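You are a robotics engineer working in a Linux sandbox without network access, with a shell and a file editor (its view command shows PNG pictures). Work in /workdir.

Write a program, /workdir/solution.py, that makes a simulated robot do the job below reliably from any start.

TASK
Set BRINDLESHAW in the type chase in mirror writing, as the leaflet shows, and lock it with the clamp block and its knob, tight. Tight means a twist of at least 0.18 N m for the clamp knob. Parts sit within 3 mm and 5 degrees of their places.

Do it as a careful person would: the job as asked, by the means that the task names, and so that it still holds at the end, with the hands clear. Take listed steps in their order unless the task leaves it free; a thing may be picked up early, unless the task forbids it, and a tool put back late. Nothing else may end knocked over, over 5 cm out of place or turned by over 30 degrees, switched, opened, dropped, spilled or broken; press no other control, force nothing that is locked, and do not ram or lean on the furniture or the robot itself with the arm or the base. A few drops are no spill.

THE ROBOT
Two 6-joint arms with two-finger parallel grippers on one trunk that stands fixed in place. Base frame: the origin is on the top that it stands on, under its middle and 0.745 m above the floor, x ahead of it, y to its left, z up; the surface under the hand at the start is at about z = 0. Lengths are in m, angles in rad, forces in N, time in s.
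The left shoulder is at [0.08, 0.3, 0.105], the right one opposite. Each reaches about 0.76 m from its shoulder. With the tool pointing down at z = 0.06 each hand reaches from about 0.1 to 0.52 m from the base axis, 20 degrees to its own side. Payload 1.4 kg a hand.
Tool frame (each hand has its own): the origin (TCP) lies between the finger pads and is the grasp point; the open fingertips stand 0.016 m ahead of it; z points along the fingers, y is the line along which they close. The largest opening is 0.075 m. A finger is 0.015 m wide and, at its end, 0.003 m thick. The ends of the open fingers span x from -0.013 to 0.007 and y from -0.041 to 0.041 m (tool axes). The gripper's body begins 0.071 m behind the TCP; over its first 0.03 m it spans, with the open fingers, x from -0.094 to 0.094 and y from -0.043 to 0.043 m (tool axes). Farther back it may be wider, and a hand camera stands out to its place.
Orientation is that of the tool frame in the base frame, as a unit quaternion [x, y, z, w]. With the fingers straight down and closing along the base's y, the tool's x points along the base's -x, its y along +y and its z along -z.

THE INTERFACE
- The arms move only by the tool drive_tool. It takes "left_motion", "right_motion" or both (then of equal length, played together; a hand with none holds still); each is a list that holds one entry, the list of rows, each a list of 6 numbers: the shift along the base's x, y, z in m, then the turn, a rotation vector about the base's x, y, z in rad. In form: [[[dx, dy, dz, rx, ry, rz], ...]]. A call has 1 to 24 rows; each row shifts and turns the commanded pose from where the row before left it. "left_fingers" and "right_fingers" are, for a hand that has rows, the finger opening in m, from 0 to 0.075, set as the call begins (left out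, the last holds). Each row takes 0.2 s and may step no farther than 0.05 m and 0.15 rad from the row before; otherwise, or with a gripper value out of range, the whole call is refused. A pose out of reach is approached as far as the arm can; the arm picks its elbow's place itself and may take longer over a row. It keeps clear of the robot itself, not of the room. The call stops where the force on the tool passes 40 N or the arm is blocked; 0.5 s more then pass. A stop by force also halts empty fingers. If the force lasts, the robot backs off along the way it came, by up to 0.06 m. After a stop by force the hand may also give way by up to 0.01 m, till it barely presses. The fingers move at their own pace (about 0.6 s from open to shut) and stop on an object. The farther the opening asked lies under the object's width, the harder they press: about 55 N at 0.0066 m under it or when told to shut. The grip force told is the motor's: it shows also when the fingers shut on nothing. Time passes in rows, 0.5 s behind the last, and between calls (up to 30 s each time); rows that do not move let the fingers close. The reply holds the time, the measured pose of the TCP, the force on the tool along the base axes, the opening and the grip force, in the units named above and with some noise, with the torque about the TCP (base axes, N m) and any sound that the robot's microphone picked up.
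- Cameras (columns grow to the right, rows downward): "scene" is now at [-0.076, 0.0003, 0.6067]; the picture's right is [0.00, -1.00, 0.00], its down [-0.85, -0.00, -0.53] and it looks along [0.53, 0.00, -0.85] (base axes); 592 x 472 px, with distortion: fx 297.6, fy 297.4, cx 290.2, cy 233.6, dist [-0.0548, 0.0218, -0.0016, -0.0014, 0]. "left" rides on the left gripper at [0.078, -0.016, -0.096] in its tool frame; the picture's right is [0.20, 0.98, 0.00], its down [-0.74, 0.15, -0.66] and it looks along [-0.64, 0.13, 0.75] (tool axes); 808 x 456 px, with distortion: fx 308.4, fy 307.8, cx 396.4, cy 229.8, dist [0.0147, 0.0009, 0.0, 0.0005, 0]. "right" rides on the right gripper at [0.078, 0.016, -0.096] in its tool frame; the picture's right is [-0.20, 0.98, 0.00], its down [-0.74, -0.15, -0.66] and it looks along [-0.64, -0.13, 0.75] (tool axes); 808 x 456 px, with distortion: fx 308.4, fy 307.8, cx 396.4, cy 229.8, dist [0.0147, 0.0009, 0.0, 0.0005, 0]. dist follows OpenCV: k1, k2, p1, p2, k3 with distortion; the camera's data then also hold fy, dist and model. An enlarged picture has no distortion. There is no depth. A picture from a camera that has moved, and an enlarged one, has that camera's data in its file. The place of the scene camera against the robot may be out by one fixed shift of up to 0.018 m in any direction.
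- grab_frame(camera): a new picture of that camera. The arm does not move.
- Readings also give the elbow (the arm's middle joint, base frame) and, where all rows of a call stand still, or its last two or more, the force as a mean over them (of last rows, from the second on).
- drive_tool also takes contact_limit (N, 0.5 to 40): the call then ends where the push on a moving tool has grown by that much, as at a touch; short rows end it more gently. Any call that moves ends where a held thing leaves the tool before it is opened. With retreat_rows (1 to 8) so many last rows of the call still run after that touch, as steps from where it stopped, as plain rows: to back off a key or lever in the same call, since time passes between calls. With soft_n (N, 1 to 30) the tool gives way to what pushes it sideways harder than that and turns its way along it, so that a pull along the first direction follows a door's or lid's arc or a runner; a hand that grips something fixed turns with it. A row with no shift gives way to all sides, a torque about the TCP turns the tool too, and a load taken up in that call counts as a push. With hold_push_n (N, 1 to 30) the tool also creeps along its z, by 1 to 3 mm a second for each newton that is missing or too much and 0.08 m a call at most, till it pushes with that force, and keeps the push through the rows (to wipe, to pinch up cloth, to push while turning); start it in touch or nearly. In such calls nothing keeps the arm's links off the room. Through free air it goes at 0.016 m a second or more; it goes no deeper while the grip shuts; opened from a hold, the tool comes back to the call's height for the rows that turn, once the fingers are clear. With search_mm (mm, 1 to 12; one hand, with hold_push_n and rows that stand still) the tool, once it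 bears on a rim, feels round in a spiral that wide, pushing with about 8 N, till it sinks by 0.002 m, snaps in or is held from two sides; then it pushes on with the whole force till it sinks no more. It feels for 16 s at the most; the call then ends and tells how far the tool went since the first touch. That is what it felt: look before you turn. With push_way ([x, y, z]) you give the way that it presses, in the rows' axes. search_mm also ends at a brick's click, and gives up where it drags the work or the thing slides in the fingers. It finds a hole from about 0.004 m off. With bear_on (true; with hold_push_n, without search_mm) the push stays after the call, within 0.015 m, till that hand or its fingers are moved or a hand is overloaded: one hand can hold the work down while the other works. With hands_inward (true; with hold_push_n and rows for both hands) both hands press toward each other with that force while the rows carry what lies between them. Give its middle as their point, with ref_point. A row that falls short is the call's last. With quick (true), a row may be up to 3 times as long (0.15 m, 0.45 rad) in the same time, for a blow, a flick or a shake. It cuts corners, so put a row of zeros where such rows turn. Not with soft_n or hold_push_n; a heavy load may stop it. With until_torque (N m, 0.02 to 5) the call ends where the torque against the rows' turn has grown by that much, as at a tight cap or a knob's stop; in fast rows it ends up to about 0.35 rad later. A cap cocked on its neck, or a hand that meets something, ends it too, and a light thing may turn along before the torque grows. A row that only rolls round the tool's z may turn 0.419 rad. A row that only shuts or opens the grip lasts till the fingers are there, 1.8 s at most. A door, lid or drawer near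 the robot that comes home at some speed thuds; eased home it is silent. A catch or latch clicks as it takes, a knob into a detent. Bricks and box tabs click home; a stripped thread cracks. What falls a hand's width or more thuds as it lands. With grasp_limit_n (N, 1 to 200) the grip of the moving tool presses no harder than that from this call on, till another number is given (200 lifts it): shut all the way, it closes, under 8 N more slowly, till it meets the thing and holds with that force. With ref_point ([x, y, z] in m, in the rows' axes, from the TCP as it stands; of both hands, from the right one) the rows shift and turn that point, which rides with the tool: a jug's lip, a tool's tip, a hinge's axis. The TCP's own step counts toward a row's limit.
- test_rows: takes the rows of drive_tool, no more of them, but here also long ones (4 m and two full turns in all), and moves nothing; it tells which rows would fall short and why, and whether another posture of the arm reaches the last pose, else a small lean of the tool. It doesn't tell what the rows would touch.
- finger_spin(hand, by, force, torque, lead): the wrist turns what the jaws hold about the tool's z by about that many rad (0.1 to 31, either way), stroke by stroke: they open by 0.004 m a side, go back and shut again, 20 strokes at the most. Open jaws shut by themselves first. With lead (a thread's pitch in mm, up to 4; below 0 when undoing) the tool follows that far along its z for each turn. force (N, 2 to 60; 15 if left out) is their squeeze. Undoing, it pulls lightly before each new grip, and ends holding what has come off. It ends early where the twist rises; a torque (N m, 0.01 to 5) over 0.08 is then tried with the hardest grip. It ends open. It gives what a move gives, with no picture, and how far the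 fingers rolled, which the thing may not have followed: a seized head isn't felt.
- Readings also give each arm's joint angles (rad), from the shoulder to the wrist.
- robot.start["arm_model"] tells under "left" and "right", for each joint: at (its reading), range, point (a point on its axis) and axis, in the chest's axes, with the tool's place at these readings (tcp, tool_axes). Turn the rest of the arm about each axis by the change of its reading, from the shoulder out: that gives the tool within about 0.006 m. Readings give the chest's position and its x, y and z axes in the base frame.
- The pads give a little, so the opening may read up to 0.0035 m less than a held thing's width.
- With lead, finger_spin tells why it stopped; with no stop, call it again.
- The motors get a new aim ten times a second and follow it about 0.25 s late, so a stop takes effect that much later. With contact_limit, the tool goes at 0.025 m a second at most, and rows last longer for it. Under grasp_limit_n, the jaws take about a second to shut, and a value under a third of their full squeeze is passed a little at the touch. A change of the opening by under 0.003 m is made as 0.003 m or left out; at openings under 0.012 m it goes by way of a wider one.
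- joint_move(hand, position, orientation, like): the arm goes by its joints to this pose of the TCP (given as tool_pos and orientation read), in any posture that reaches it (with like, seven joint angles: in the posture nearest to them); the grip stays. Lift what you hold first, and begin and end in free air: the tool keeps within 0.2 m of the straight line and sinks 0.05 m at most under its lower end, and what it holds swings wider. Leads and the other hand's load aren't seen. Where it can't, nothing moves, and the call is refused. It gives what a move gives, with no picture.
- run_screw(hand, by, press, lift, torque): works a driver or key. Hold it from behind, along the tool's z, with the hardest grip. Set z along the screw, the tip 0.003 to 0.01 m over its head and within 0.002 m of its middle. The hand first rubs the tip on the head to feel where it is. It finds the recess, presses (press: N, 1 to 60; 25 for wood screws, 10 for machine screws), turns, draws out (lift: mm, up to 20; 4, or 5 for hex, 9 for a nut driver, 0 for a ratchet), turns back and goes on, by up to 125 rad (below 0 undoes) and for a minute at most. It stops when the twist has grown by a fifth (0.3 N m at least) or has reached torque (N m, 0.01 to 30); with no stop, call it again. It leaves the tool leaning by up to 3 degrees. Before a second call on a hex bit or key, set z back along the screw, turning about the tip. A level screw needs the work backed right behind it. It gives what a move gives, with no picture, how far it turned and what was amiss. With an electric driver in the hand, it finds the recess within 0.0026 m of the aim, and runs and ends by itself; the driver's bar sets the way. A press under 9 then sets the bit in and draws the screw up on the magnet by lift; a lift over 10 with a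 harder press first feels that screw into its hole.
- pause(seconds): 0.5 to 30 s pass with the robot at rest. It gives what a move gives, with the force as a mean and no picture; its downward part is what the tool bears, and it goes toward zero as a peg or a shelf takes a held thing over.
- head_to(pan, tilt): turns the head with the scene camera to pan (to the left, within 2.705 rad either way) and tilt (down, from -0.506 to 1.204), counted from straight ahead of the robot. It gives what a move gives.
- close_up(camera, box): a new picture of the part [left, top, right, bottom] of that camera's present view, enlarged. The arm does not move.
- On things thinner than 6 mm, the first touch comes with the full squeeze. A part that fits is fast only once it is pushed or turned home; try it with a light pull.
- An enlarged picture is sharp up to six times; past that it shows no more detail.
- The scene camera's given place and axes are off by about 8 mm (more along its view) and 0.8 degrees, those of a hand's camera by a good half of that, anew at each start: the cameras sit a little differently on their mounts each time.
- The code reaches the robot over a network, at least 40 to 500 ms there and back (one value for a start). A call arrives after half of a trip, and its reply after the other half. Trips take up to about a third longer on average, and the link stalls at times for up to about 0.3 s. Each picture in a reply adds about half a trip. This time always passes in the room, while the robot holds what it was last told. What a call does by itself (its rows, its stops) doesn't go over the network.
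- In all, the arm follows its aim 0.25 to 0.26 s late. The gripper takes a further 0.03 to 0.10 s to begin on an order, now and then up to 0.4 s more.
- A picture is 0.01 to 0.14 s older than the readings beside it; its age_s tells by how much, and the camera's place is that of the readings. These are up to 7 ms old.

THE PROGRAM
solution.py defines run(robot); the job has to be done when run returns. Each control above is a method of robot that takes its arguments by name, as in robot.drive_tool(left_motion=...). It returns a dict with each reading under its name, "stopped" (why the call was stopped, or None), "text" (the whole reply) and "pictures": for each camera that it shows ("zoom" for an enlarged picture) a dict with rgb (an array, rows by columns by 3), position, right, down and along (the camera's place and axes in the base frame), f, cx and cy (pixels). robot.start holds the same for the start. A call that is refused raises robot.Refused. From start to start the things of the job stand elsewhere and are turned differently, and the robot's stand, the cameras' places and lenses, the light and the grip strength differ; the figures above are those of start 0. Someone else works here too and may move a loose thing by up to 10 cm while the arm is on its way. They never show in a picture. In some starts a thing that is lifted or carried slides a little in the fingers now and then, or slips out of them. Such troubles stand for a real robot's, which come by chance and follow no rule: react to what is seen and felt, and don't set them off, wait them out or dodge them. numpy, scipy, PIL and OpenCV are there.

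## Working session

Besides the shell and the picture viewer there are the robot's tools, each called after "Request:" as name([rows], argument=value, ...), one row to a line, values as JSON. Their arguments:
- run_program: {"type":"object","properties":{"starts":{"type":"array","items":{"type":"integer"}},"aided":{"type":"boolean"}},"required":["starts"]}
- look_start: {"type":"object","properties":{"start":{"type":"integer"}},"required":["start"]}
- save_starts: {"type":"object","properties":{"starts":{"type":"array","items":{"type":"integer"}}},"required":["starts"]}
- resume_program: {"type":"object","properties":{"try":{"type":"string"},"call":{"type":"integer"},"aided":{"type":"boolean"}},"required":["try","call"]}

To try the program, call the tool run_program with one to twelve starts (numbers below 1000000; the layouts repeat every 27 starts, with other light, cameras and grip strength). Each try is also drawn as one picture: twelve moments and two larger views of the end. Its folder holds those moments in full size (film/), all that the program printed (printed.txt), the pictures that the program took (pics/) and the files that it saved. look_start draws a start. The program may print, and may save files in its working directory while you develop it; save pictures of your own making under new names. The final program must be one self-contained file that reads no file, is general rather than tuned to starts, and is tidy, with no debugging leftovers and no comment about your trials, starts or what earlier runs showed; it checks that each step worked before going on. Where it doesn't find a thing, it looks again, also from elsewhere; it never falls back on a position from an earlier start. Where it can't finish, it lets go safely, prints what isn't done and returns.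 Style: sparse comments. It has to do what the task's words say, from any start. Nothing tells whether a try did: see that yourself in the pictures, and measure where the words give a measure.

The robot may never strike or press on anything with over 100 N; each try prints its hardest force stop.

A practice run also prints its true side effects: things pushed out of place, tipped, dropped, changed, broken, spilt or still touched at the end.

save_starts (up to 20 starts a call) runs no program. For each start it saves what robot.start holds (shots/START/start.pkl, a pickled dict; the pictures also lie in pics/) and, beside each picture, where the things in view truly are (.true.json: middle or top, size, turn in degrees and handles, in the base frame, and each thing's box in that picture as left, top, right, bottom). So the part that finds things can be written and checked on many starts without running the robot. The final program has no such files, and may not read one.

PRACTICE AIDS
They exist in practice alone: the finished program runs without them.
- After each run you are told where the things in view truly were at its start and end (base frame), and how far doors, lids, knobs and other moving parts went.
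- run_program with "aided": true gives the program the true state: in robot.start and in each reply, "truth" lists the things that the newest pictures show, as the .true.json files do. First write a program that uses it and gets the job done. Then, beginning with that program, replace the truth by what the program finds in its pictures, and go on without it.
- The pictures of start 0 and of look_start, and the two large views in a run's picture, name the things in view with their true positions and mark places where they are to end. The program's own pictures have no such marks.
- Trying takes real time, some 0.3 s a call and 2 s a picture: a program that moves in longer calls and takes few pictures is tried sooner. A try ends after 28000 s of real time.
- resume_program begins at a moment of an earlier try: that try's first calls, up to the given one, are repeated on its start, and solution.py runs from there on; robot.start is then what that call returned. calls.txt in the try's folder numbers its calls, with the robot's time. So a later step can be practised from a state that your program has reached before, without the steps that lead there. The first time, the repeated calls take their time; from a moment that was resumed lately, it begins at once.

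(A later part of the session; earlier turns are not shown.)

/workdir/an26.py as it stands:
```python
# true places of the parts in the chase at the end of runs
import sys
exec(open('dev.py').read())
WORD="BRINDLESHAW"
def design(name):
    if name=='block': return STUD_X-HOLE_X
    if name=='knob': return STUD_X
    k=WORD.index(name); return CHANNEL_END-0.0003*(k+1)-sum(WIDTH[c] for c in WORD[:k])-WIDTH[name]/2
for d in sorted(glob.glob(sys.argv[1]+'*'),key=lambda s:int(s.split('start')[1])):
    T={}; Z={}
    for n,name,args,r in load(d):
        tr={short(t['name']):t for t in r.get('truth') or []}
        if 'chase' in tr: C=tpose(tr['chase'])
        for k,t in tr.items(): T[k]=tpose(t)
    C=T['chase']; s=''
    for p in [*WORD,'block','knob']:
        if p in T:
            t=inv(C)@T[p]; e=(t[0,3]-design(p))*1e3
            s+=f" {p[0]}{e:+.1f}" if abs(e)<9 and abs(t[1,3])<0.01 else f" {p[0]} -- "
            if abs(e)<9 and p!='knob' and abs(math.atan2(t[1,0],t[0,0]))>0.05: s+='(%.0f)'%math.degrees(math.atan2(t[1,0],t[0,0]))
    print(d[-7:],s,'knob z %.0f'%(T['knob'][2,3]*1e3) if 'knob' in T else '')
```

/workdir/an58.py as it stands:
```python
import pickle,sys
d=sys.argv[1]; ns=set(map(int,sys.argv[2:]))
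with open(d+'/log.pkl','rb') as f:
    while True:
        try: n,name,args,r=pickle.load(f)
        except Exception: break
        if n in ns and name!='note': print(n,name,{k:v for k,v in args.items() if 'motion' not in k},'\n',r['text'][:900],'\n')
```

Request:
run_program(starts=[137,164,154,158,140,150], aided=true)

```text
start 137: the program ran to its end; ended at 1355 s after 770 calls; force stops 0; side effects: none; picture: runs/037_start137/film.png
truly, at the start (base frame, m): type chase middle [0.326, -0.223, 0.02], turned 61.0 degrees; letter b type middle [0.146, -0.568, 0.016], turned -51.0 degrees; letter r type middle [0.356, -0.018, 0.016], turned -86.0 degrees; letter i type middle [0.297, 0.054, 0.016], turned -86.0 degrees; letter n type middle [0.115, -0.529, 0.016], turned -51.0 degrees; letter d type middle [0.157, -0.495, 0.016], turned -51.0 degrees; letter l type middle [0.188, -0.534, 0.016], turned -51.0 degrees; letter e type middle [0.346, 0.132, 0.016], turned -86.0 degrees; letter s type middle [0.126, -0.456, 0.016], turned -51.0 degrees; letter h type middle [0.352, 0.032, 0.016], turned -86.0 degrees; letter a type middle [0.294, 0.104, 0.016], turned -86.0 degrees; letter w type middle [0.3, 0.004, 0.016], turned -86.0 degrees; clamp block middle [0.139, -0.247, 0.011], turned 60.0 degrees; clamp knob middle [0.326, -0.439, 0.009], turned 116.0 degrees; leaflet middle [0.569, -0.267, 0.133], turned -98.0 degrees; letter t type middle [0.349, 0.082, 0.016], turned -86.0 degrees
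truly, at the end (base frame, m): type chase middle [0.326, -0.223, 0.02], turned 61.0 degrees; letter b type middle [0.377, -0.131, 0.024], turned 60.0 degrees; letter r type middle [0.37, -0.143, 0.024], turned 60.0 degrees; letter i type middle [0.364, -0.154, 0.024], turned 60.0 degrees; letter n type middle [0.358, -0.165, 0.024], turned 60.0 degrees; letter d type middle [0.35, -0.178, 0.024], turned 60.0 degrees; letter l type middle [0.344, -0.191, 0.024], turned 60.0 degrees; letter e type middle [0.337, -0.203, 0.024], turned 60.0 degrees; letter s type middle [0.33, -0.215, 0.024], turned 61.0 degrees; letter h type middle [0.323, -0.228, 0.024], turned 61.0 degrees; letter a type middle [0.315, -0.242, 0.024], turned 61.0 degrees; letter w type middle [0.306, -0.259, 0.024], turned 61.0 degrees; clamp block middle [0.286, -0.295, 0.022], turned 61.0 degrees; clamp knob middle [0.279, -0.308, 0.042], turned 101.0 degrees; right type tray middle [0.152, -0.532, 0.006], turned -51.0 degrees; letter c type middle [0.22, -0.574, 0.016], turned -51.0 degrees
BRINDLESHAW is set and the knob is tight.
real seconds 830 cpu 53 calls 770 troubles at []

start 164: the program ran to its end; ended at 1540 s after 767 calls; force stops 0; side effects: none; picture: runs/037_start164/film.png
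truly, at the start (base frame, m): type chase middle [0.326, -0.223, 0.02], turned 61.0 degrees; letter b type middle [0.146, -0.568, 0.016], turned -51.0 degrees; letter r type middle [0.356, -0.018, 0.016], turned -86.0 degrees; letter i type middle [0.297, 0.054, 0.016], turned -86.0 degrees; letter n type middle [0.115, -0.529, 0.016], turned -51.0 degrees; letter d type middle [0.157, -0.495, 0.016], turned -51.0 degrees; letter l type middle [0.188, -0.534, 0.016], turned -51.0 degrees; letter e type middle [0.346, 0.132, 0.016], turned -86.0 degrees; letter s type middle [0.126, -0.456, 0.016], turned -51.0 degrees; letter h type middle [0.352, 0.032, 0.016], turned -86.0 degrees; letter a type middle [0.294, 0.104, 0.016], turned -86.0 degrees; letter w type middle [0.3, 0.004, 0.016], turned -86.0 degrees; clamp block middle [0.139, -0.247, 0.011], turned 60.0 degrees; clamp knob middle [0.326, -0.439, 0.009], turned 116.0 degrees; leaflet middle [0.569, -0.267, 0.133], turned -98.0 degrees; letter t type middle [0.349, 0.082, 0.016], turned -86.0 degrees
truly, at the end (base frame, m): type chase middle [0.326, -0.223, 0.02], turned 61.0 degrees; letter b type middle [0.377, -0.13, 0.024], turned 61.0 degrees; letter r type middle [0.37, -0.143, 0.024], turned 61.0 degrees; letter i type middle [0.364, -0.153, 0.024], turned 61.0 degrees; letter n type middle [0.358, -0.164, 0.024], turned 61.0 degrees; letter d type middle [0.351, -0.178, 0.024], turned 61.0 degrees; letter l type middle [0.344, -0.191, 0.024], turned 62.0 degrees; letter e type middle [0.337, -0.202, 0.024], turned 62.0 degrees; letter s type middle [0.331, -0.215, 0.024], turned 61.0 degrees; letter h type middle [0.323, -0.227, 0.024], turned 61.0 degrees; letter a type middle [0.316,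 -0.242, 0.024], turned 61.0 degrees; letter w type middle [0.306, -0.259, 0.024], turned 61.0 degrees; clamp block middle [0.287, -0.296, 0.022], turned 61.0 degrees; clamp knob middle [0.28, -0.308, 0.042], turned -167.0 degrees; right type tray middle [0.152, -0.532, 0.006], turned -51.0 degrees; letter c type middle [0.22, -0.574, 0.016], turned -51.0 degrees
BRINDLESHAW is set and the knob is tight.
real seconds 932 cpu 58 calls 767 troubles at [368, 596]

start 154: the program ran to its end; ended at 1210 s after 681 calls; force stops 0; side effects: none; picture: runs/037_start154/film.png
truly, at the start (base frame, m): type chase middle [0.237, -0.241, 0.02], turned -129.0 degrees; letter b type middle [0.177, -0.527, 0.016], turned -115.0 degrees; letter r type middle [0.373, -0.022, 0.016], turned -87.0 degrees; letter i type middle [0.316, 0.051, 0.016], turned -87.0 degrees; letter n type middle [0.198, -0.482, 0.016], turned -115.0 degrees; letter d type middle [0.247, -0.505, 0.016], turned -115.0 degrees; letter l type middle [0.226, -0.55, 0.016], turned -115.0 degrees; letter e type middle [0.367, 0.128, 0.016], turned -87.0 degrees; letter h type middle [0.371, 0.028, 0.016], turned -87.0 degrees; letter a type middle [0.314, 0.101, 0.016], turned -87.0 degrees; letter w type middle [0.318, 0.001, 0.016], turned -87.0 degrees; clamp block middle [0.108, -0.01, 0.011], turned 132.0 degrees; clamp knob middle [0.412, -0.427, 0.009], turned 138.0 degrees; letter t type middle [0.369, 0.078, 0.016], turned -87.0 degrees; leaflet middle [0.575, -0.114, 0.133], turned -93.0 degrees; left type tray middle [0.343, 0.052, 0.006], turned -87.0 degrees
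truly, at the end (base frame, m): type chase middle [0.237, -0.242, 0.02], turned -129.0 degrees; letter b type middle [0.171, -0.324, 0.024], turned -129.0 degrees; letter r type middle [0.18, -0.313, 0.024], turned -129.0 degrees; letter i type middle [0.188, -0.304, 0.024], turned -129.0 degrees; letter n type middle [0.196, -0.294, 0.024], turned -129.0 degrees; letter d type middle [0.205, -0.281, 0.024], turned -129.0 degrees; letter l type middle [0.214, -0.27, 0.024], turned -129.0 degrees; letter e type middle [0.223, -0.26, 0.024], turned -129.0 degrees; letter s type middle [0.231, -0.249, 0.024], turned -129.0 degrees; letter h type middle [0.24, -0.238, 0.024], turned -129.0 degrees; letter a type middle [0.25, -0.225, 0.024], turned -129.0 degrees; letter w type middle [0.263, -0.209, 0.024], turned -129.0 degrees; clamp block middle [0.289, -0.177, 0.022], turned -129.0 degrees; clamp knob middle [0.298, -0.166, 0.042], turned 106.0 degrees; right type tray middle [0.212, -0.516, 0.006], turned -115.0 degrees; letter c type middle [0.204, -0.595, 0.016], turned -115.0 degrees
BRINDLESHAW is set and the knob is tight.
real seconds 763 cpu 48 calls 681 troubles at []

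start 158: the program ran to its end; ended at 1210 s after 813 calls; force stops 0; side effects: none; picture: runs/037_start158/film.png
truly, at the start (base frame, m): type chase middle [0.156, 0.017, 0.02], turned -98.0 degrees; letter r type middle [0.359, 0.261, 0.016], turned -67.0 degrees; letter i type middle [0.28, 0.309, 0.016], turned -67.0 degrees; letter n type middle [0.168, -0.307, 0.016], turned -90.0 degrees; letter d type middle [0.222, -0.307, 0.016], turned -90.0 degrees; letter l type middle [0.222, -0.357, 0.016], turned -90.0 degrees; letter e type middle [0.301, 0.399, 0.016], turned -67.0 degrees; letter s type middle [0.222, -0.257, 0.016], turned -90.0 degrees; letter h type middle [0.34, 0.307, 0.016], turned -67.0 degrees; letter a type middle [0.261, 0.355, 0.016], turned -67.0 degrees; letter w type middle [0.3, 0.263, 0.016], turned -67.0 degrees; clamp block middle [0.4, 0.041, 0.011], turned -68.0 degrees; clamp knob middle [0.29, -0.024, 0.009], turned -10.0 degrees; letter t type middle [0.32, 0.353, 0.016], turned -67.0 degrees; left type tray middle [0.305, 0.319, 0.006], turned -67.0 degrees; right type tray middle [0.195, -0.332, 0.006], turned -90.0 degrees
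truly, at the end (base frame, m): type chase middle [0.156, 0.017, 0.02], turned -98.0 degrees; letter b type middle [0.141, -0.087, 0.024], turned -98.0 degrees; letter r type middle [0.144, -0.073, 0.024], turned -98.0 degrees; letter i type middle [0.145, -0.061, 0.024], turned -98.0 degrees; letter n type middle [0.147, -0.049, 0.024], turned -98.0 degrees; letter d type middle [0.149, -0.033, 0.024], turned -98.0 degrees; letter l type middle [0.151, -0.019, 0.024], turned -98.0 degrees; letter e type middle [0.153, -0.006, 0.024], turned -98.0 degrees; letter s type middle [0.155, 0.007, 0.024], turned -98.0 degrees; letter h type middle [0.157, 0.023, 0.024], turned -97.0 degrees; letter a type middle [0.159, 0.039, 0.024], turned -97.0 degrees; letter w type middle [0.162, 0.058, 0.024], turned -97.0 degrees; clamp block middle [0.167, 0.099, 0.022], turned -98.0 degrees; clamp knob middle [0.169, 0.113, 0.042], turned 73.0 degrees; letter c type middle [0.223, -0.407, 0.016], turned -90.0 degrees; right type tray middle [0.195, -0.332, 0.006], turned -90.0 degrees
BRINDLESHAW is set and the knob is tight.
real seconds 820 cpu 67 calls 813 troubles at []

start 140: the program ran to its end; ended at 1260 s after 653 calls; force stops 0; side effects: none; picture: runs/037_start140/film.png
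truly, at the start (base frame, m): type chase middle [0.169, 0.123, 0.02], turned -134.0 degrees; letter b type middle [0.25, -0.183, 0.016], turned -67.0 degrees; letter r type middle [0.376, 0.343, 0.016], turned -92.0 degrees; letter i type middle [0.325, 0.42, 0.016], turned -92.0 degrees; letter n type middle [0.231, -0.137, 0.016], turned -67.0 degrees; letter d type middle [0.281, -0.116, 0.016], turned -67.0 degrees; letter l type middle [0.3, -0.162, 0.016], turned -67.0 degrees; letter e type middle [0.381, 0.493, 0.016], turned -92.0 degrees; letter s type middle [0.261, -0.07, 0.016], turned -67.0 degrees; letter h type middle [0.378, 0.393, 0.016], turned -92.0 degrees; letter a type middle [0.327, 0.47, 0.016], turned -92.0 degrees; letter w type middle [0.323, 0.37, 0.016], turned -92.0 degrees; clamp block middle [0.343, 0.056, 0.011], turned -63.0 degrees; clamp knob middle [0.173, 0.292, 0.009], turned -5.0 degrees; letter c type middle [0.32, -0.208, 0.016], turned -67.0 degrees; left type tray middle [0.352, 0.419, 0.006], turned -92.0 degrees
truly, at the end (base frame, m): type chase middle [0.169, 0.124, 0.02], turned -134.0 degrees; letter b type middle [0.095, 0.048, 0.024], turned -134.0 degrees; letter r type middle [0.105, 0.058, 0.024], turned -134.0 degrees; letter i type middle [0.114, 0.067, 0.024], turned -134.0 degrees; letter n type middle [0.122, 0.076, 0.024], turned -134.0 degrees; letter d type middle [0.133, 0.087, 0.024], turned -134.0 degrees; letter l type middle [0.143, 0.097, 0.024], turned -134.0 degrees; letter e type middle [0.152, 0.106, 0.024], turned -134.0 degrees; letter s type middle [0.162, 0.116, 0.024], turned -134.0 degrees; letter h type middle [0.172, 0.126, 0.024], turned -134.0 degrees; letter a type middle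 [0.183, 0.138, 0.024], turned -134.0 degrees; letter w type middle [0.197, 0.152, 0.024], turned -134.0 degrees; clamp block middle [0.226, 0.182, 0.022], turned -134.0 degrees; clamp knob middle [0.237, 0.193, 0.042], turned 140.0 degrees; left type tray middle [0.352, 0.419, 0.006], turned -92.0 degrees; letter t type middle [0.38, 0.443, 0.016], turned -92.0 degrees
BRINDLESHAW is set and the knob is tight.
real seconds 774 cpu 49 calls 653 troubles at [485, 493, 499, 508, 515]

start 150: the program ran to its end; ended at 1704 s after 930 calls; force stops 0; side effects: none; picture: runs/037_start150/film.png
truly, at the start (base frame, m): type chase middle [0.151, 0.075, 0.02], turned -100.0 degrees; letter b type middle [0.312, -0.317, 0.016], turned -56.0 degrees; letter r type middle [0.271, 0.319, 0.016], turned -95.0 degrees; letter n type middle [0.284, -0.276, 0.016], turned -56.0 degrees; letter d type middle [0.329, -0.246, 0.016], turned -56.0 degrees; letter l type middle [0.357, -0.287, 0.016], turned -56.0 degrees; letter e type middle [0.284, 0.469, 0.016], turned -95.0 degrees; letter s type middle [0.301, -0.204, 0.016], turned -56.0 degrees; letter h type middle [0.275, 0.369, 0.016], turned -95.0 degrees; letter w type middle [0.219, 0.349, 0.016], turned -95.0 degrees; clamp block middle [0.402, 0.206, 0.011], turned 151.0 degrees; clamp knob middle [0.353, 0.143, 0.009], turned -129.0 degrees; letter c type middle [0.385, -0.329, 0.016], turned -56.0 degrees; right type tray middle [0.321, -0.281, 0.006], turned -56.0 degrees; letter t type middle [0.28, 0.419, 0.016], turned -95.0 degrees; left type tray middle [0.251, 0.396, 0.006], turned -95.0 degrees
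truly, at the end (base frame, m): type chase middle [0.151, 0.075, 0.02], turned -100.0 degrees; letter b type middle [0.133, -0.03, 0.024], turned -100.0 degrees; letter r type middle [0.135, -0.016, 0.024], turned -100.0 degrees; letter i type middle [0.137, -0.004, 0.024], turned -100.0 degrees; letter n type middle [0.139, 0.009, 0.024], turned -100.0 degrees; letter d type middle [0.142, 0.024, 0.024], turned -100.0 degrees; letter l type middle [0.144, 0.038, 0.024], turned -100.0 degrees; letter e type middle [0.146, 0.051, 0.024], turned -100.0 degrees; letter s type middle [0.149, 0.064, 0.024], turned -100.0 degrees; letter h type middle [0.151, 0.079, 0.024], turned -100.0 degrees; letter a type middle [0.154, 0.095, 0.024], turned -100.0 degrees; letter w type middle [0.157, 0.114, 0.024], turned -100.0 degrees; clamp block middle [0.165, 0.155, 0.022], turned -100.0 degrees; clamp knob middle [0.167, 0.17, 0.042], turned -99.0 degrees; letter t type middle [0.28, 0.419, 0.016], turned -95.0 degrees; left type tray middle [0.251, 0.396, 0.006], turned -95.0 degrees
BRINDLESHAW is set and the knob is tight.
real seconds 1091 cpu 61 calls 930 troubles at [308]
```

```bash
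cd /workdir && grep -E "TROUBLE|STOPPED|WRONG|FALLEN|ASKEW" runs/037_start*/notes.txt | cut -c1-220; python3 an26.py runs/037_
```

```text
runs/037_start137/notes.txt:748 STOPPED stopped in row 16 (right hand): the held thing left the tool; the commanded pose is now the measured one [  -7.0 -124.8  121.6   51.0  -84.8  720.1]
runs/037_start140/notes.txt:485 STOPPED left hand out of reach, approached as far as the arm can [-20.7 -34.0  35.1 -11.6  43.3 101.5]
runs/037_start140/notes.txt:485 TROUBLE Stopped('left hand out of reach, approached as far as the arm can')
runs/037_start140/notes.txt:493 STOPPED left hand out of reach, approached as far as the arm can [ 25.6  32.5  63.4 -65.3  37.7  39.3]
runs/037_start140/notes.txt:493 TROUBLE Stopped('left hand out of reach, approached as far as the arm can')
runs/037_start140/notes.txt:499 STOPPED left hand out of reach, approached as far as the arm can [ 12.0 -18.5  24.2   4.5   2.0 -37.5]
runs/037_start140/notes.txt:499 TROUBLE Stopped('left hand out of reach, approached as far as the arm can')
runs/037_start140/notes.txt:508 STOPPED left hand out of reach, approached as far as the arm can [   7.8   23.7  115.9 -122.8   20.2   13.1]
runs/037_start140/notes.txt:508 TROUBLE Stopped('left hand out of reach, approached as far as the arm can')
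runs/037_start140/notes.txt:515 STOPPED left hand out of reach, approached as far as the arm can [ 16.3 -13.4  20.2   9.2 -22.0   7.9]
runs/037_start140/notes.txt:515 TROUBLE Stopped('left hand out of reach, approached as far as the arm can')
runs/037_start150/notes.txt:308 TROUBLE Trouble('L lies elsewhere')
runs/037_start150/notes.txt:721 STOPPED stopped in row 3 (left hand): the torque grew by the amount asked; the commanded pose is now the measured one [  68.0  181.9 -114.2  -82.0   -7.7 -959.9]
runs/037_start154/notes.txt:558 STOPPED stopped in row 16 (right hand): the torque grew by the amount asked; the commanded pose is now the measured one [ -11.6 -118.3  126.2  -10.0    0.2  715.7]
runs/037_start164/notes.txt:368 STOPPED stopped in row 6 (right hand): the held thing left the tool; the commanded pose is now the measured one [-5.6 -8.4 -7.2  3.3  1.1 -6.9]
runs/037_start164/notes.txt:368 TROUBLE Stopped('stopped in row 6 (right hand): the held thing left the tool; the commanded pose is now the measured one')
runs/037_start164/notes.txt:596 TROUBLE Trouble('block lies elsewhere')
tart137  B-1.1 R-0.6 I-0.8 N-0.4 D+0.2 L+0.2 E-0.4 S-0.3 H-0.1 A+0.3 W+0.6 b+0.1 k+0.4 knob z 33
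tart140  B-0.2 R+0.0 I-0.4 N+0.6 D+0.9 L+1.0 E+1.5 S+1.4 H+2.2 A+2.4 W+2.2 b+1.1 k+0.6 knob z 33
tart150  B+0.3 R+0.5 I+0.6 N+0.5 D+1.0 L+1.2 E+1.3 S+2.0 H+1.7 A+2.0 W+2.3 b+1.2 k+1.2 knob z 33
tart154  B-1.0 R-0.9 I-0.6 N-0.4 D-0.3 L-0.2 E-0.4 S-0.0 H+0.7 A+0.8 W-0.2 b-0.8 k+0.0 knob z 33
tart158  B-1.2 R-1.1 I-0.8 N-0.0 D-0.3 L-0.1 E-0.0 S+0.8 H-0.4 A+0.0 W+0.3 b-0.3 k+0.6 knob z 33
tart164  B-0.2 R-0.6 I+0.0 N+0.5 D+0.7 L+0.2 E+0.5 S+0.2 H+0.7 A+0.8 W+0.6 b-0.3 k+0.9 knob z 33
```

```bash
cd /workdir && awk '$1>=474 && $1<=535' runs/037_start140/notes.txt | cut -c1-200; python3 an58.py runs/037_start140 484 485 492 493 499 508 515 2>/dev/null | cut -c1-900
```

```text
474 settle [-0.0 -0.4 -0.8] [ 2.4 -4.0 -0.1  0.8  4.7  3.7]
476 held block 1 0.89 96 [-0.1 -0.0 -1.9  0.1  0.0 -0.0]
476 follow chase 0.82 0.78 405 [ 1.1  0.2  0.4 -0.2 -0.4 -0.1]
476    truth chase [-15.6  15.3   0.0   1.3] 
476 IN CHASE [-0.5 -0.0 29.2] [0.7 0.6 0.5]
478 block down [-82.4   0.2  13.0]
484 follow chase 0.79 0.63 549 [ 0.5 -0.8  0.7 -0.3 -0.3  0.1]
484    truth chase [-15.6  15.2   0.0   1.3] 
484 follow block 0.89 0.74 79 [ 1.4 -0.2  0.2 -0.1 -0.8  0.2]
484    truth block [-14.8  13.6   0.5   1.4] 
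484 SET block [ 1.4  0.1  0.2  0.2 -0.4  0.2]
484 direct knob left 0.88 [2.2 2.2 0.0]
484 route left 0 12 0.014
485 STOPPED left hand out of reach, approached as far as the arm can [-20.7 -34.0  35.1 -11.6  43.3 101.5]
485 TROUBLE Stopped('left hand out of reach, approached as far as the arm can')
488 direct knob left 0.89 [ 1.6 -2.7 -0.0]
489 reset aim True [-2.1  2.8 -2.0 -0.1 -1.7 -0.8]
489 route left 2 43 0.017
492 follow knob 0.93 0.93 81 [ 1.6 -0.1 -0.4  0.2  0.0  1.2]
492    truth knob [15.9  5.5 -0.1 17.0] 
493 STOPPED left hand out of reach, approached as far as the arm can [ 25.6  32.5  63.4 -65.3  37.7  39.3]
493 TROUBLE Stopped('left hand out of reach, approached as far as the arm can')
496 direct knob left 1.39 [2.7 1.6 0.0]
497 reset aim True [ 0.5  1.3 -1.0 -0.3 -0.0  0.5]
497 route left 2 48 0.01
499 STOPPED left hand out of reach, approached as far as the arm can [ 12.0 -18.5  24.2   4.5   2.0 -37.5]
499 TROUBLE Stopped('left hand out of reach, approached as far as the arm can')
502 direct knob left 1.41 [ 2.2 -2.2 -0.0]
503 reset aim True [-3.5 -1.5 -0.4 -1.5 -1.9 -2.3]
503 route left 2 49 0.01
507 follow knob 0.91 0.9 82 [-0.0 -0.5 -0.1  0.0  0.0  0.1]
507    truth knob [16.0  5.4 -0.1 17.2] 
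508 STOPPED left hand out of reach, approached as far as the arm can [   7.8   23.7  115.9 -122.8   20.2   13.1]
508 TROUBLE Stopped('left hand out of reach, approached as far as the arm can')
511 direct knob left 1.7 [ 2.1  2.1 -0.3]
512 reset aim True [ 3.4  0.4 -0.7 -0.3  2.6  3.5]
512 route left 1 60 0.012
515 STOPPED left hand out of reach, approached as far as the arm can [ 16.3 -13.4  20.2   9.2 -22.0   7.9]
515 TROUBLE Stopped('left hand out of reach, approached as far as the arm can')
518 direct knob left 1.78 [-2.1 -2.1 -0.3]
519 reset aim True [ 0.9 -3.2  0.3 -1.2  1.6 -1.3]
519 route left 1 27 0.015
522 follow knob 0.9 0.89 81 [ 0.0 -1.9  0.1  0.3  0.2 -0.5]
522    truth knob [15.8  5.2 -0.1 17.0] 
523 settle [-0.3 -1.2  0.6] [-3.5 -3.8  4.8 -4.6  2.9 -8.0]
524 settle [-0.1 -0.4 -0.3] [-3.2 -8.0  2.2 -0.6 -1.5 -7.5]
525 follow knob 0.96 0.96 81 [ 0.7 -1.3  0.1  0.7  0.2  0.0]
525    truth knob [15.8  5.0 -0.1 17.4] 
526 settle [ 0.4 -0.2  0.6] [ 2.9  5.0  1.2 -0.9  2.1  2.0]
527 follow knob 0.96 0.96 81 [ 0.1 -0.1 -0.1  0.4  0.1 -0.0]
527    truth knob [15.8  5.0 -0.2 17.5] 
528 at grasp [ 0.4 -0.2 -0.1 -0.3  0.1  0.2] [ 1.6 -4.1 -0.4 -0.4  2.0  2.6]
529 gripped 0.0269 41.9
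531 held knob 1 0.79 64 [ 0.5 -0.3 -0.1  0.7  0.0 -0.3]
531 route left 1 69 0.02
484 grab_frame {'camera': 'left'} 
 taken 

485 drive_tool {'left_fingers': 0.053000000000000005} 
 t: 783.3
left_tool_pos: [0.1768, 0.2881, 0.0774]
left_orientation: [0.682, 0.73, -0.041, -0.026]
left_force: [0.1, -1.1, 1.5]
left_ft_torque: [-0.05, 0.02, -0.03]
left_gripper_width: 0.0528
left_grip_force: 0.3
left_joint angles: [0.365, -0.473, 0.0, 2.374, 1.319, 1.515, -1.141]
left_elbow: [-0.0339, 0.336, 0.3401]
left hand out of reach, approached as far as the arm can: row 12 (row 12: the arm would meet the robot's body; short by 0.01 m and 0.105 rad)
right_tool_pos: [0.169, -0.4416, 0.1599]
right_orientation: [0.404, 0.914, 0.016, -0.026]
right_force: [0.6, 0.1, -0.3]
right_ft_torque: [-0.06, 0.01, -0.02]
right_gripper_width: 0.0747
right_grip_force: 0.0
right_joint angles: [-0.901, -0.126, 0.0, 1.817, 1.513, 1.569, -0.066]
right_elbow: [0.0519, -0.29, 0.3668]
left joints allow a turn about the tool's z of: [0.524, -1.047]
chest position: [-0.0002, 0.0001, 0.105]
chest axes: [[1.0, 0 

492 close_up {'camera': 'left', 'box': [259, 78, 537, 235]} 
 2.90 times; it has an f, cx and cy of its own 

493 drive_tool {} 
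 t: 803.0
left_tool_pos: [0.1775, 0.2858, 0.0563]
left_orientation: [-0.569, 0.822, -0.012, -0.03]
left_force: [0.8, -2.6, 1.2]
left_ft_torque: [0.02, 0.03, 0.02]
left_gripper_width: 0.0528
left_grip_force: 0.1
left_joint angles: [-0.251, -0.478, 0.0, 2.473, 1.194, 1.529, 0.958]
left_elbow: [-0.038, 0.2751, 0.3392]
left hand out of reach, approached as far as the arm can: row 3 (row 3: the arm would meet the robot's body; short by 0.008 m and 0.035 rad)
right_tool_pos: [0.1689, -0.4416, 0.16]
right_orientation: [0.404, 0.914, 0.016, -0.026]
right_force: [0.0, 0.2, -0.3]
right_ft_torque: [0.04, 0.05, -0.02]
right_gripper_width: 0.0747
right_grip_force: 0.0
right_joint angles: [-0.901, -0.126, 0.0, 1.817, 1.513, 1.567, -0.068]
right_elbow: [0.0519, -0.29, 0.3668]
left joints allow a turn about the tool's z of: [1.047, 0.0]
chest position: [-0.0002, 0.0001, 0.105]
chest axes: [[1.0, 0.0, 0.0 

499 drive_tool {'left_fingers': 0.053000000000000005} 
 t: 821.8
left_tool_pos: [0.175, 0.2983, 0.0768]
left_orientation: [0.803, 0.594, -0.021, -0.026]
left_force: [1.2, -0.1, 1.4]
left_ft_torque: [0.01, -0.02, 0.05]
left_gripper_width: 0.0528
left_grip_force: 0.1
left_joint angles: [0.393, -0.583, 0.0, 2.428, 1.363, 1.56, -1.477]
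left_elbow: [-0.056, 0.3481, 0.3249]
left hand out of reach, approached as far as the arm can: row 24 (row 24: the arm would meet the robot's body; short by 0.004 m and 0.035 rad)
right_tool_pos: [0.1689, -0.4415, 0.16]
right_orientation: [0.404, 0.914, 0.016, -0.026]
right_force: [-0.1, -0.1, 0.7]
right_ft_torque: [0.01, 0.0, -0.01]
right_gripper_width: 0.0747
right_grip_force: 0.0
right_joint angles: [-0.901, -0.127, 0.0, 1.817, 1.513, 1.567, -0.068]
right_elbow: [0.0519, -0.29, 0.3668]
left joints allow a turn about the tool's z of: [0.0, -1.222]
chest position: [-0.0002, 0.0001, 0.105]
chest axes: [[1.0, 0.0, 0 

508 drive_tool {} 
 t: 843.0
left_tool_pos: [0.1767, 0.2847, 0.0669]
left_orientation: [0.771, -0.636, -0.007, 0.034]
left_force: [2.2, -0.8, 2.0]
left_ft_torque: [-0.01, 0.07, -0.01]
left_gripper_width: 0.0528
left_grip_force: 0.1
left_joint angles: [-0.295, -0.578, 0.0, 2.471, 1.312, 1.543, 1.468]
left_elbow: [-0.0591, 0.2641, 0.326]
left hand out of reach, approached as far as the arm can: row 1 (row 1: the arm would meet the robot's body; short by 0.01 m and 0.035 rad)
right_tool_pos: [0.1689, -0.4415, 0.1601]
right_orientation: [0.404, 0.914, 0.016, -0.026]
right_force: [0.3, -0.2, 0.9]
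right_ft_torque: [0.01, 0.01, -0.01]
right_gripper_width: 0.0747
right_grip_force: 0.1
right_joint angles: [-0.901, -0.127, 0.0, 1.817, 1.513, 1.567, -0.068]
right_elbow: [0.0519, -0.29, 0.3668]
left joints allow a turn about the tool's z of: [1.571, 0.0]
chest position: [-0.0002, 0.0001, 0.105]
chest axes: [[1.0, 0.0,  

515 drive_tool {'left_fingers': 0.053000000000000005} 
 t: 864.6
left_tool_pos: [0.1787, 0.2978, 0.0773]
left_orientation: [0.628, 0.764, -0.109, 0.098]
left_force: [1.0, 2.2, 1.2]
left_ft_torque: [0.04, -0.06, -0.06]
left_gripper_width: 0.0528
left_grip_force: 0.0
left_joint angles: [-0.038, -0.592, 0.0, 2.407, 1.325, 1.276, -1.415]
left_elbow: [-0.0667, 0.2951, 0.324]
left hand out of reach, approached as far as the arm can: row 12 (row 12: the arm would meet the robot's body; short by 0.006 m and 0.017 rad)
right_tool_pos: [0.1689, -0.4414, 0.1601]
right_orientation: [0.404, 0.914, 0.016, -0.026]
right_force: [-0.6, -0.6, -0.9]
right_ft_torque: [-0.01, 0.05, -0.01]
right_gripper_width: 0.0747
right_grip_force: 0.1
right_joint angles: [-0.901, -0.127, 0.0, 1.817, 1.513, 1.567, -0.068]
right_elbow: [0.052, -0.289, 0.3671]
left joints allow a turn about the tool's z of: [0.349, -0.873]
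chest position: [-0.0002, 0.0001, 0.105]
chest axes: [[1. 
```

```bash
cd /workdir && cat src/kin.py src/world.py
```

```text
"""Sets BRINDLESHAW in the type chase and locks it with the clamp block and its knob.

Things are found by colour and then fitted by their edges. One belief holds their poses together with the errors of the
arms and the head, and every move is corrected by what the hand's camera sees.
"""
import math
from collections import Counter, namedtuple
from contextlib import suppress
from copy import copy
from functools import lru_cache
from itertools import islice, permutations, takewhile

import cv2
import numpy as np
from numpy.lib.stride_tricks import sliding_window_view
from scipy.ndimage import gaussian_filter1d, maximum_filter1d
from scipy.spatial.transform import Rotation

MM = 0.001
SIDE = {"left": 1.0, "right": -1.0}
SHOULDER_R, SHOULDER_Z = 0.02, 0.105
UPPER, FORE, FORE_BEND, WRIST = 0.264, 0.25224, 0.2402, 0.0739
TCP_X, TCP_Z = 0.0441, 0.1663
Q_LOW = np.array([-2.583, -1.535, 0.26, -1.535, 0.035, -2.059])
Q_HIGH = np.array([3.019, 2.059, 3.054, 1.535, 3.106, 2.059])


def rot(v):
    return cv2.Rodrigues(np.asarray(v, float))[0]


def rotvec(m):
    return Rotation.from_matrix(m[:3, :3]).as_rotvec()


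def pose(p=(0, 0, 0), r=(0, 0, 0)):
    t = np.eye(4)
    t[:3, :3] = r if np.ndim(r) == 2 else rot(r)
    t[:3, 3] = p
    return t


def inv(t):
    return pose(-t[:3, :3].T @ t[:3, 3], t[:3, :3].T)


def apply(t, p):
    return np.asarray(p, float) @ t[:3, :3].T + t[:3, 3]


def chain(hand, q):
    s = SIDE[hand]
    base = pose((0.06, 0.3 * s, SHOULDER_Z), (0, 0, -s * q[0]))
    upper = base @ pose((SHOULDER_R, 0, 0), (0, q[1], 0))
    fore = upper @ pose((0, 0, UPPER), (0, q[2], 0))
    wrist = fore @ pose((-FORE * math.sin(FORE_BEND), 0, FORE * math.cos(FORE_BEND)), (0, q[3], 0))
    swing = wrist @ pose((0, 0, WRIST), (-s * (q[4] - math.pi / 2), 0, 0))
    roll = swing @ pose(r=(0, 0, -s * q[5]))
    return base, upper, fore, wrist, swing, roll, roll @ pose((TCP_X, 0, TCP_Z))


def forward(hand, q):
    return chain(hand, q)[-1]


def inverse(hand, t):
    """The joints for a tool pose; the arm is stretched out if the pose is beyond its reach."""
    s = SIDE[hand]
    w = apply(t, (-TCP_X, 0, -TCP_Z)) - (0.06, 0.3 * s, SHOULDER_Z)
    heading = math.atan2(w[1], w[0])
    m = rot((0, 0, -heading)) @ t[:3, :3]
    pitch = math.atan2(m[0, 2], m[2, 2]) % (2 * math.pi)
    swing = -math.asin(np.clip(m[1, 2], -1, 1))
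    roll = math.atan2(m[1, 0], m[1, 1])
    r = math.hypot(w[0], w[1]) - SHOULDER_R - WRIST * math.sin(pitch)
    z = w[2] - WRIST * math.cos(pitch)
    c = np.clip((r * r + z * z - UPPER ** 2 - FORE ** 2) / (2 * UPPER * FORE), -1, 1)
    bend = math.acos(c)
    lift = math.atan2(r, z) - math.atan2(FORE * math.sin(bend), UPPER + FORE * c)
    elbow = bend + FORE_BEND
    return np.array([-s * heading, lift, elbow, pitch - lift - elbow, math.pi / 2 - s * swing, -s * roll])


class Trouble(Exception):
    pass


class NotFound(Trouble):
    pass


class Stopped(Trouble):
    pass


def standing(shift, turn):
    return np.array([shift, shift, 0.3 * MM, 0.004, 0.004, turn])


def lift(z):
    return pose((0, 0, z))


def yaw_of(t):
    return math.atan2(t[1, 0], t[0, 0])


class World:
    """One Gaussian belief over the errors of the arms and the head and the poses of the things."""
    NOISE = np.diag([0.25 * MM] * 3 + [0.003] * 3) ** 2

    def __init__(self):
        self.value, self.slot, self.cov = {}, {}, np.zeros((0, 0))

    def __getitem__(self, name):
        return self.value[name]

    def __contains__(self, name):
        return name in self.value

    def things(self):
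        return {name: t for name, t in self.value.items() if isinstance(name, str)}

    def put(self, name, value, spread):
        if name not in self.slot:
            self.slot[name] = slice(len(self.cov), len(self.cov) + 6)
            self.cov = np.pad(self.cov, (0, 6))
        s = self.slot[name]
        self.cov[s], self.cov[:, s] = 0, 0
        self.cov[s, s] = np.diag(spread) ** 2
        self.value[name] = value

    def loosen(self, name, spread, keep=1.0):
        s = self.slot[name]
        self.cov[s] *= keep
        self.cov[:, s] *= keep
        self.cov[s, s] += np.diag(spread) ** 2

    def forget(self, name):
        self.value.pop(name, None)

    def seen_from(self, camera, t, name=None):
        """How the pose in which a camera sees a thing at t depends on the belief, and its covariance."""
        h = np.zeros((6, len(self.cov)))
        if name:
            h[:, self.slot[name]] = np.eye(6)
        for key, (speeds, spins) in camera.errors(t[:3, 3]).items():
            h[:, self.slot[key]] = -np.hstack([speeds @ t[:3, :3], spins @ t[:3, :3]]).T
        return h, h @ self.cov @ h.T + self.NOISE

    def tie(self, name, arm):
        """Lets a thing that an arm has put down share that arm's errors."""
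        s, h = self.slot[name], -np.diag([1, 1, 0, 0, 0, 1]) @ self.seen_from(arm, self[name])[0]
        h[:, s] = np.eye(6)
        self.cov[s] = h @ self.cov
        self.cov[:, s] = self.cov @ h.T

    def surprise(self, camera, name, fit):
        _, s = self.seen_from(camera, self[name], name)
        d = difference(self[name], fit.pose, np.zeros(3))
        return d @ np.linalg.solve(np.eye(6) + fit.info @ s, fit.info @ d)

    def observe(self, camera, name, fit):
        h, s = self.seen_from(camera, self[name], name)
        after = np.linalg.inv(np.linalg.inv(s) + fit.info)
        gain = self.cov @ h.T @ np.linalg.inv(s)
        step = gain @ after @ (fit.info @ difference(self[name], fit.pose, np.zeros(3)) + fit.pull)
        self.cov -= gain @ (s - after) @ gain.T
        for key, value in self.value.items():
            part = step[self.slot[key]]
            self.value[key] = value + part if value.ndim == 1 else shifted(value, part, np.zeros(3))
            if value.ndim == 1:
                self.loosen(key, 0.1 * np.abs(part))


class Camera:
    def __init__(self, robot, world, name):
        self.robot, self.world, self.name = robot, world, name
        self.whole = View(robot.start["pictures"][name], self)

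    def picture(self, at=None, size=0.0):
        """The whole picture, or a close-up that reaches at least size around a point of the room."""
        if at is None:
            return self.robot.grab_frame(camera=self.name)["pictures"][self.name]
        v = self.whole
        depth = max(apply(inv(self.eye), at)[2], 0.05)
        half = np.clip(size * v.f[0] / depth, v.h / 12, v.h / 2 - 1) * np.array([v.w / v.h, 1])
        middle = np.clip(v.project(at), half, (v.w, v.h) - half)
        box = [int(side) for side in np.r_[middle - half, middle + half]]
        return self.robot.close_up(camera=self.name, box=box)["pictures"]["zoom"]


class Head(Camera):
    def __init__(self, robot, world):
        super().__init__(robot, world, "scene")
        self.told = None
        world.put(("head", "shift"), np.zeros(6), [0.008] * 3 + [0.002] * 3)
        world.put(("head", "mount"), np.zeros(6), [0.006, 0.006, 0.012, 0.014, 0.014, 0.014])

    @property
    def eye(self):
        shift, mount = self.world["head", "shift"], self.world["head", "mount"]
        return pose(shift[:3], shift[3:]) @ self.told @ pose(mount[:3], mount[3:])

    def errors(self, point):
        def free(t):
            axes = t[:3, :3].T
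            return np.vstack([axes, np.cross(axes, point - t[:3, 3])]), np.vstack([0 * axes, axes])
        return {("head", "shift"): free(np.eye(4)), ("head", "mount"): free(self.eye)}

    def turn(self, pan):
        self.robot.head_to(pan=pan, tilt=1.05)
        self.robot.pause(seconds=0.5)
        self.world.loosen(("head", "mount"), [0.001] * 3 + [0.003] * 3)

    def view(self, at=None, size=0.0):
        pic = self.picture(at, size)
        u, _, v = np.linalg.svd(np.column_stack([pic["right"], pic["down"], pic["along"]]))
        self.told = pose(pic["position"], u @ v)
        return View(pic, self)


class Arm(Camera):
    """Moves one arm through joint space, allowing for the offsets and the friction of its joints."""
    OFFSET = np.radians([[-0.5, 0.5, 0.5, 2.0, 1.0, 0.0], [1.2, 1.0, 1.2, 2.0, 2.0, 3.0]])
    PLAY = np.array([0.003, 0.002, 0.0025, 0.004, 0.004, 0.004])
    BAND = np.array([0.0046, 0.0092, 0.009, 0.007, 0.0068, 0.0077])

    def __init__(self, robot, world, hand):
        super().__init__(robot, world, hand)
        world.put((hand, "offset"), *self.OFFSET.copy())
        world.put((hand, "play"), np.zeros(6), self.PLAY)
        self.q = np.delete(robot.start[hand + "_joint angles"], 2)
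        self.read(robot.start)
        self.anchor(self.q, False)
        self.band, self.sag = self.BAND.copy(), np.zeros(6)
        self.lens, self.calibrated = nominal_lens(hand), False
        self.holds, self.in_hand, self.other = None, None, None

    def read(self, reply):
        h = self.name
        q = inverse(h, pose(reply[h + "_tool_pos"], Rotation.from_quat(reply[h + "_orientation"]).as_matrix()))
        told = np.delete(reply[h + "_joint angles"], 2)
        if np.abs(q - told).max() > 0.02:
            q = told
        moved = np.linalg.norm(q - self.q)
        keep = 0.92 * math.exp(-moved)
        self.world.value[h, "play"] *= keep
        self.world.loosen((h, "play"), self.PLAY * math.sqrt(1 - keep ** 2), keep)
        self.world.loosen((h, "offset"), self.PLAY * 0.2 * math.sqrt(moved))
        self.q, self.opening, self.squeeze = q, reply[h + "_gripper_width"], reply[h + "_grip_force"]
        self.twist = reply[h + "_ft_torque"][2]

    @property
    def error(self):
        return self.world[self.name, "offset"] + self.world[self.name, "play"]

    @property
    def tool(self):
        return forward(self.name, self.q + self.error)

    @property
    def eye(self):
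        return self.tool @ self.lens

    def errors(self, point):
        s, frames = SIDE[self.name], chain(self.name, self.q + self.error)[:6]
        local = ((0, 0, -s), (0, 1, 0), (0, 1, 0), (0, 1, 0), (-s, 0, 0), (0, 0, -s))
        axes = np.array([f[:3, :3] @ axis for f, axis in zip(frames, local)])
        moves = np.cross(axes, point - np.array([f[:3, 3] for f in frames])), axes
        return {(self.name, "offset"): moves, (self.name, "play"): moves}

    def solids(self, q=None, opening=None):
        q = self.q if q is None else q
        return arm_solids(self.name, q + self.error, round(self.opening if opening is None else opening, 3))

    def joints(self, t):
        return inverse(self.name, t) - self.error

    def anchor(self, aim, known):
        self.aim, self.commanded, self.aim_known = aim.copy(), forward(self.name, aim), known

    def row_to(self, q):
        t, before = forward(self.name, q), self.commanded
        return np.r_[t[:3, 3] - before[:3, 3], rotvec(t[:3, :3] @ before[:3, :3].T)]

    def rows(self, aims):
        """The rows to a series of joint aims. Rows count to four decimals, so each makes up for what the last lost."""
        for aim in np.clip(aims, Q_LOW + 0.015, Q_HIGH - 0.015):
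            n = int(max(np.linalg.norm(self.row_to(aim).reshape(2, 3), axis=1) / (0.035, 0.13))) + 1
            for self.aim in np.linspace(self.aim, aim, n + 1)[1:]:
                row = self.row_to(self.aim).round(4)
                self.commanded = pose(self.commanded[:3, 3] + row[:3], rot(row[3:]) @ self.commanded[:3, :3])
                yield row.tolist()

    def drive(self, aims, fingers=None, **options):
        """Plays joint aims, and tells why it stopped, if it did."""
        if fingers is not None:
            options[self.name + "_fingers"] = float(fingers)
        rows = self.rows(aims)
        while motion := list(islice(rows, 24)):
            try:
                reply = self.robot.drive_tool(**{self.name + "_motion": [motion]}, **options)
                self.read(reply)
                stop = reply["stopped"] or next((key for key in reply if "out of reach" in key), None)
            except self.robot.Refused as refusal:
                stop = f"refused: {refusal}"
            if not stop and np.abs(self.aim - self.q).max() > 0.12:
                stop = "the arm did not follow"
            if stop:
                note("STOPPED", stop, (self.aim - self.q) * 1e3)
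                for arm in (self, self.other):
                    arm.anchor(arm.q, False)
                return stop
        return None

    def reset_aim(self):
        """Rows are relative; in free air this ties them to a known pose again."""
        if not self.aim_known:
            aim = np.clip(self.q, Q_LOW + 0.03, Q_HIGH - 0.03)
            t = forward(self.name, aim)
            with suppress(self.robot.Refused):
                self.read(self.robot.joint_move(
                    hand=self.name, position=t[:3, 3].tolist(), like=np.insert(aim, 2, 0).tolist(),
                    orientation=Rotation.from_matrix(t[:3, :3]).as_quat().tolist()))
                self.anchor(aim, True)
            note("reset aim", self.aim_known, (self.q - aim) * 1e3)

    def move(self, aims, **options):
        stop = self.drive(aims, **options)
        if stop:
            raise Stopped(stop)

    def lead(self, way):
        return self.sag + np.sign(way) * self.band

    def straight(self, t, pace=0.005):
        """Joint aims for a straight way from where the tool is to t, each leading its joint by the friction."""
        here = self.tool
        turn = rotvec(t[:3, :3] @ here[:3, :3].T)
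        n = int(max(np.linalg.norm(t[:3, 3] - here[:3, 3]) / pace, np.linalg.norm(turn) / (8 * pace))) + 1
        qs = [self.joints(pose(here[:3, 3] + s * (t[:3, 3] - here[:3, 3]), rot(s * turn) @ here[:3, :3]))
              for s in np.arange(1, n + 1) / n]
        way = (qs[-1] - self.q) * (np.abs(qs[-1] - self.q) > 0.003)
        return [q + self.lead(way) for q in qs + qs[-1:]]

    def along(self, poses):
        """Joint aims through a series of tool poses."""
        qs = np.array([self.joints(t) for t in poses])
        ways = np.gradient(qs, axis=0)
        aims = qs + self.sag + self.band * np.tanh(ways / 0.002)
        return [*aims, aims[-1]]

    def line(self, t, pace=0.005, **options):
        self.move(self.straight(t, pace), **options)

    def settle(self, t, tolerance=0.6 * MM, tries=4):
        """Brings the tool down to rest at t, each joint always arriving from the same side."""
        goal = self.joints(t)
        way = goal - self.joints(lift(0.012) @ t)
        way[[0, 4, 5]] = 0.02, 0.03, 0.03
        way = np.sign(way) * np.maximum(np.abs(way), 0.02)
        for _ in range(tries):
            goal = self.joints(t)
            back = goal - way + self.lead(-way)
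            self.move([back, back] + [goal - s * way + self.lead(way) for s in (0.75, 0.5, 0.25, 0, 0)])
            late = np.clip(goal - self.q, -0.008, 0.008)
            self.sag = np.clip(self.sag + 0.3 * late, -0.02, 0.02)
            self.band = np.clip(self.band + 0.1 * np.sign(way) * late, 0.5 * self.BAND, 1.6 * self.BAND)
            miss = (self.tool - t)[:3, 3]
            note("settle", miss * 1e3, late * 1e3)
            if np.linalg.norm(miss[:2]) < tolerance:
                break

    def dip(self, depth):
        """Lowers the tool onto something. Far out, only the shoulder moves; other joints would drag it aside."""
        reach = np.linalg.norm(self.tool[:2, 3] - chain(self.name, self.q)[1][:2, 3])
        aims = np.tile(self.aim, (4, 1))
        aims[:, 1] = self.q[1] + self.lead(1)[1] + np.array([1, 2, 3, 3]) / 3 * depth / reach
        self.drive(aims if reach > 0.3 else self.straight(lift(-depth) @ self.tool, 0.003))

    def relax(self):
        self.drive([self.q + self.sag] * 2)

    def grip(self, opening, rows=4, **options):
        return self.drive([self.aim] * rows, fingers=opening, **options)

    def view(self, at=None, size=0.0):
        view = View(self.picture(at, size), self)
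        view.hidden = finger_mask(view, self.tool, self.opening)
        return view

    def calibrate(self):
        """Finds where the camera sits on the hand from the fingertips in its picture."""
        view = View(self.picture(apply(self.tool, (0, 0, 0.008)), 0.033), self)
        cov = np.diag([0.005] * 3 + [0.012] * 3) ** 2
        fit = track([view], lambda eye: finger_edges(self.opening), self.tool, cov, self.lens[:3, 3], 70)
        note("lens", fit.support, difference(self.tool, fit.pose, np.zeros(3)) * U)
        if fit.support > 0.7:
            self.lens, self.calibrated = inv(fit.pose) @ self.eye, True
```

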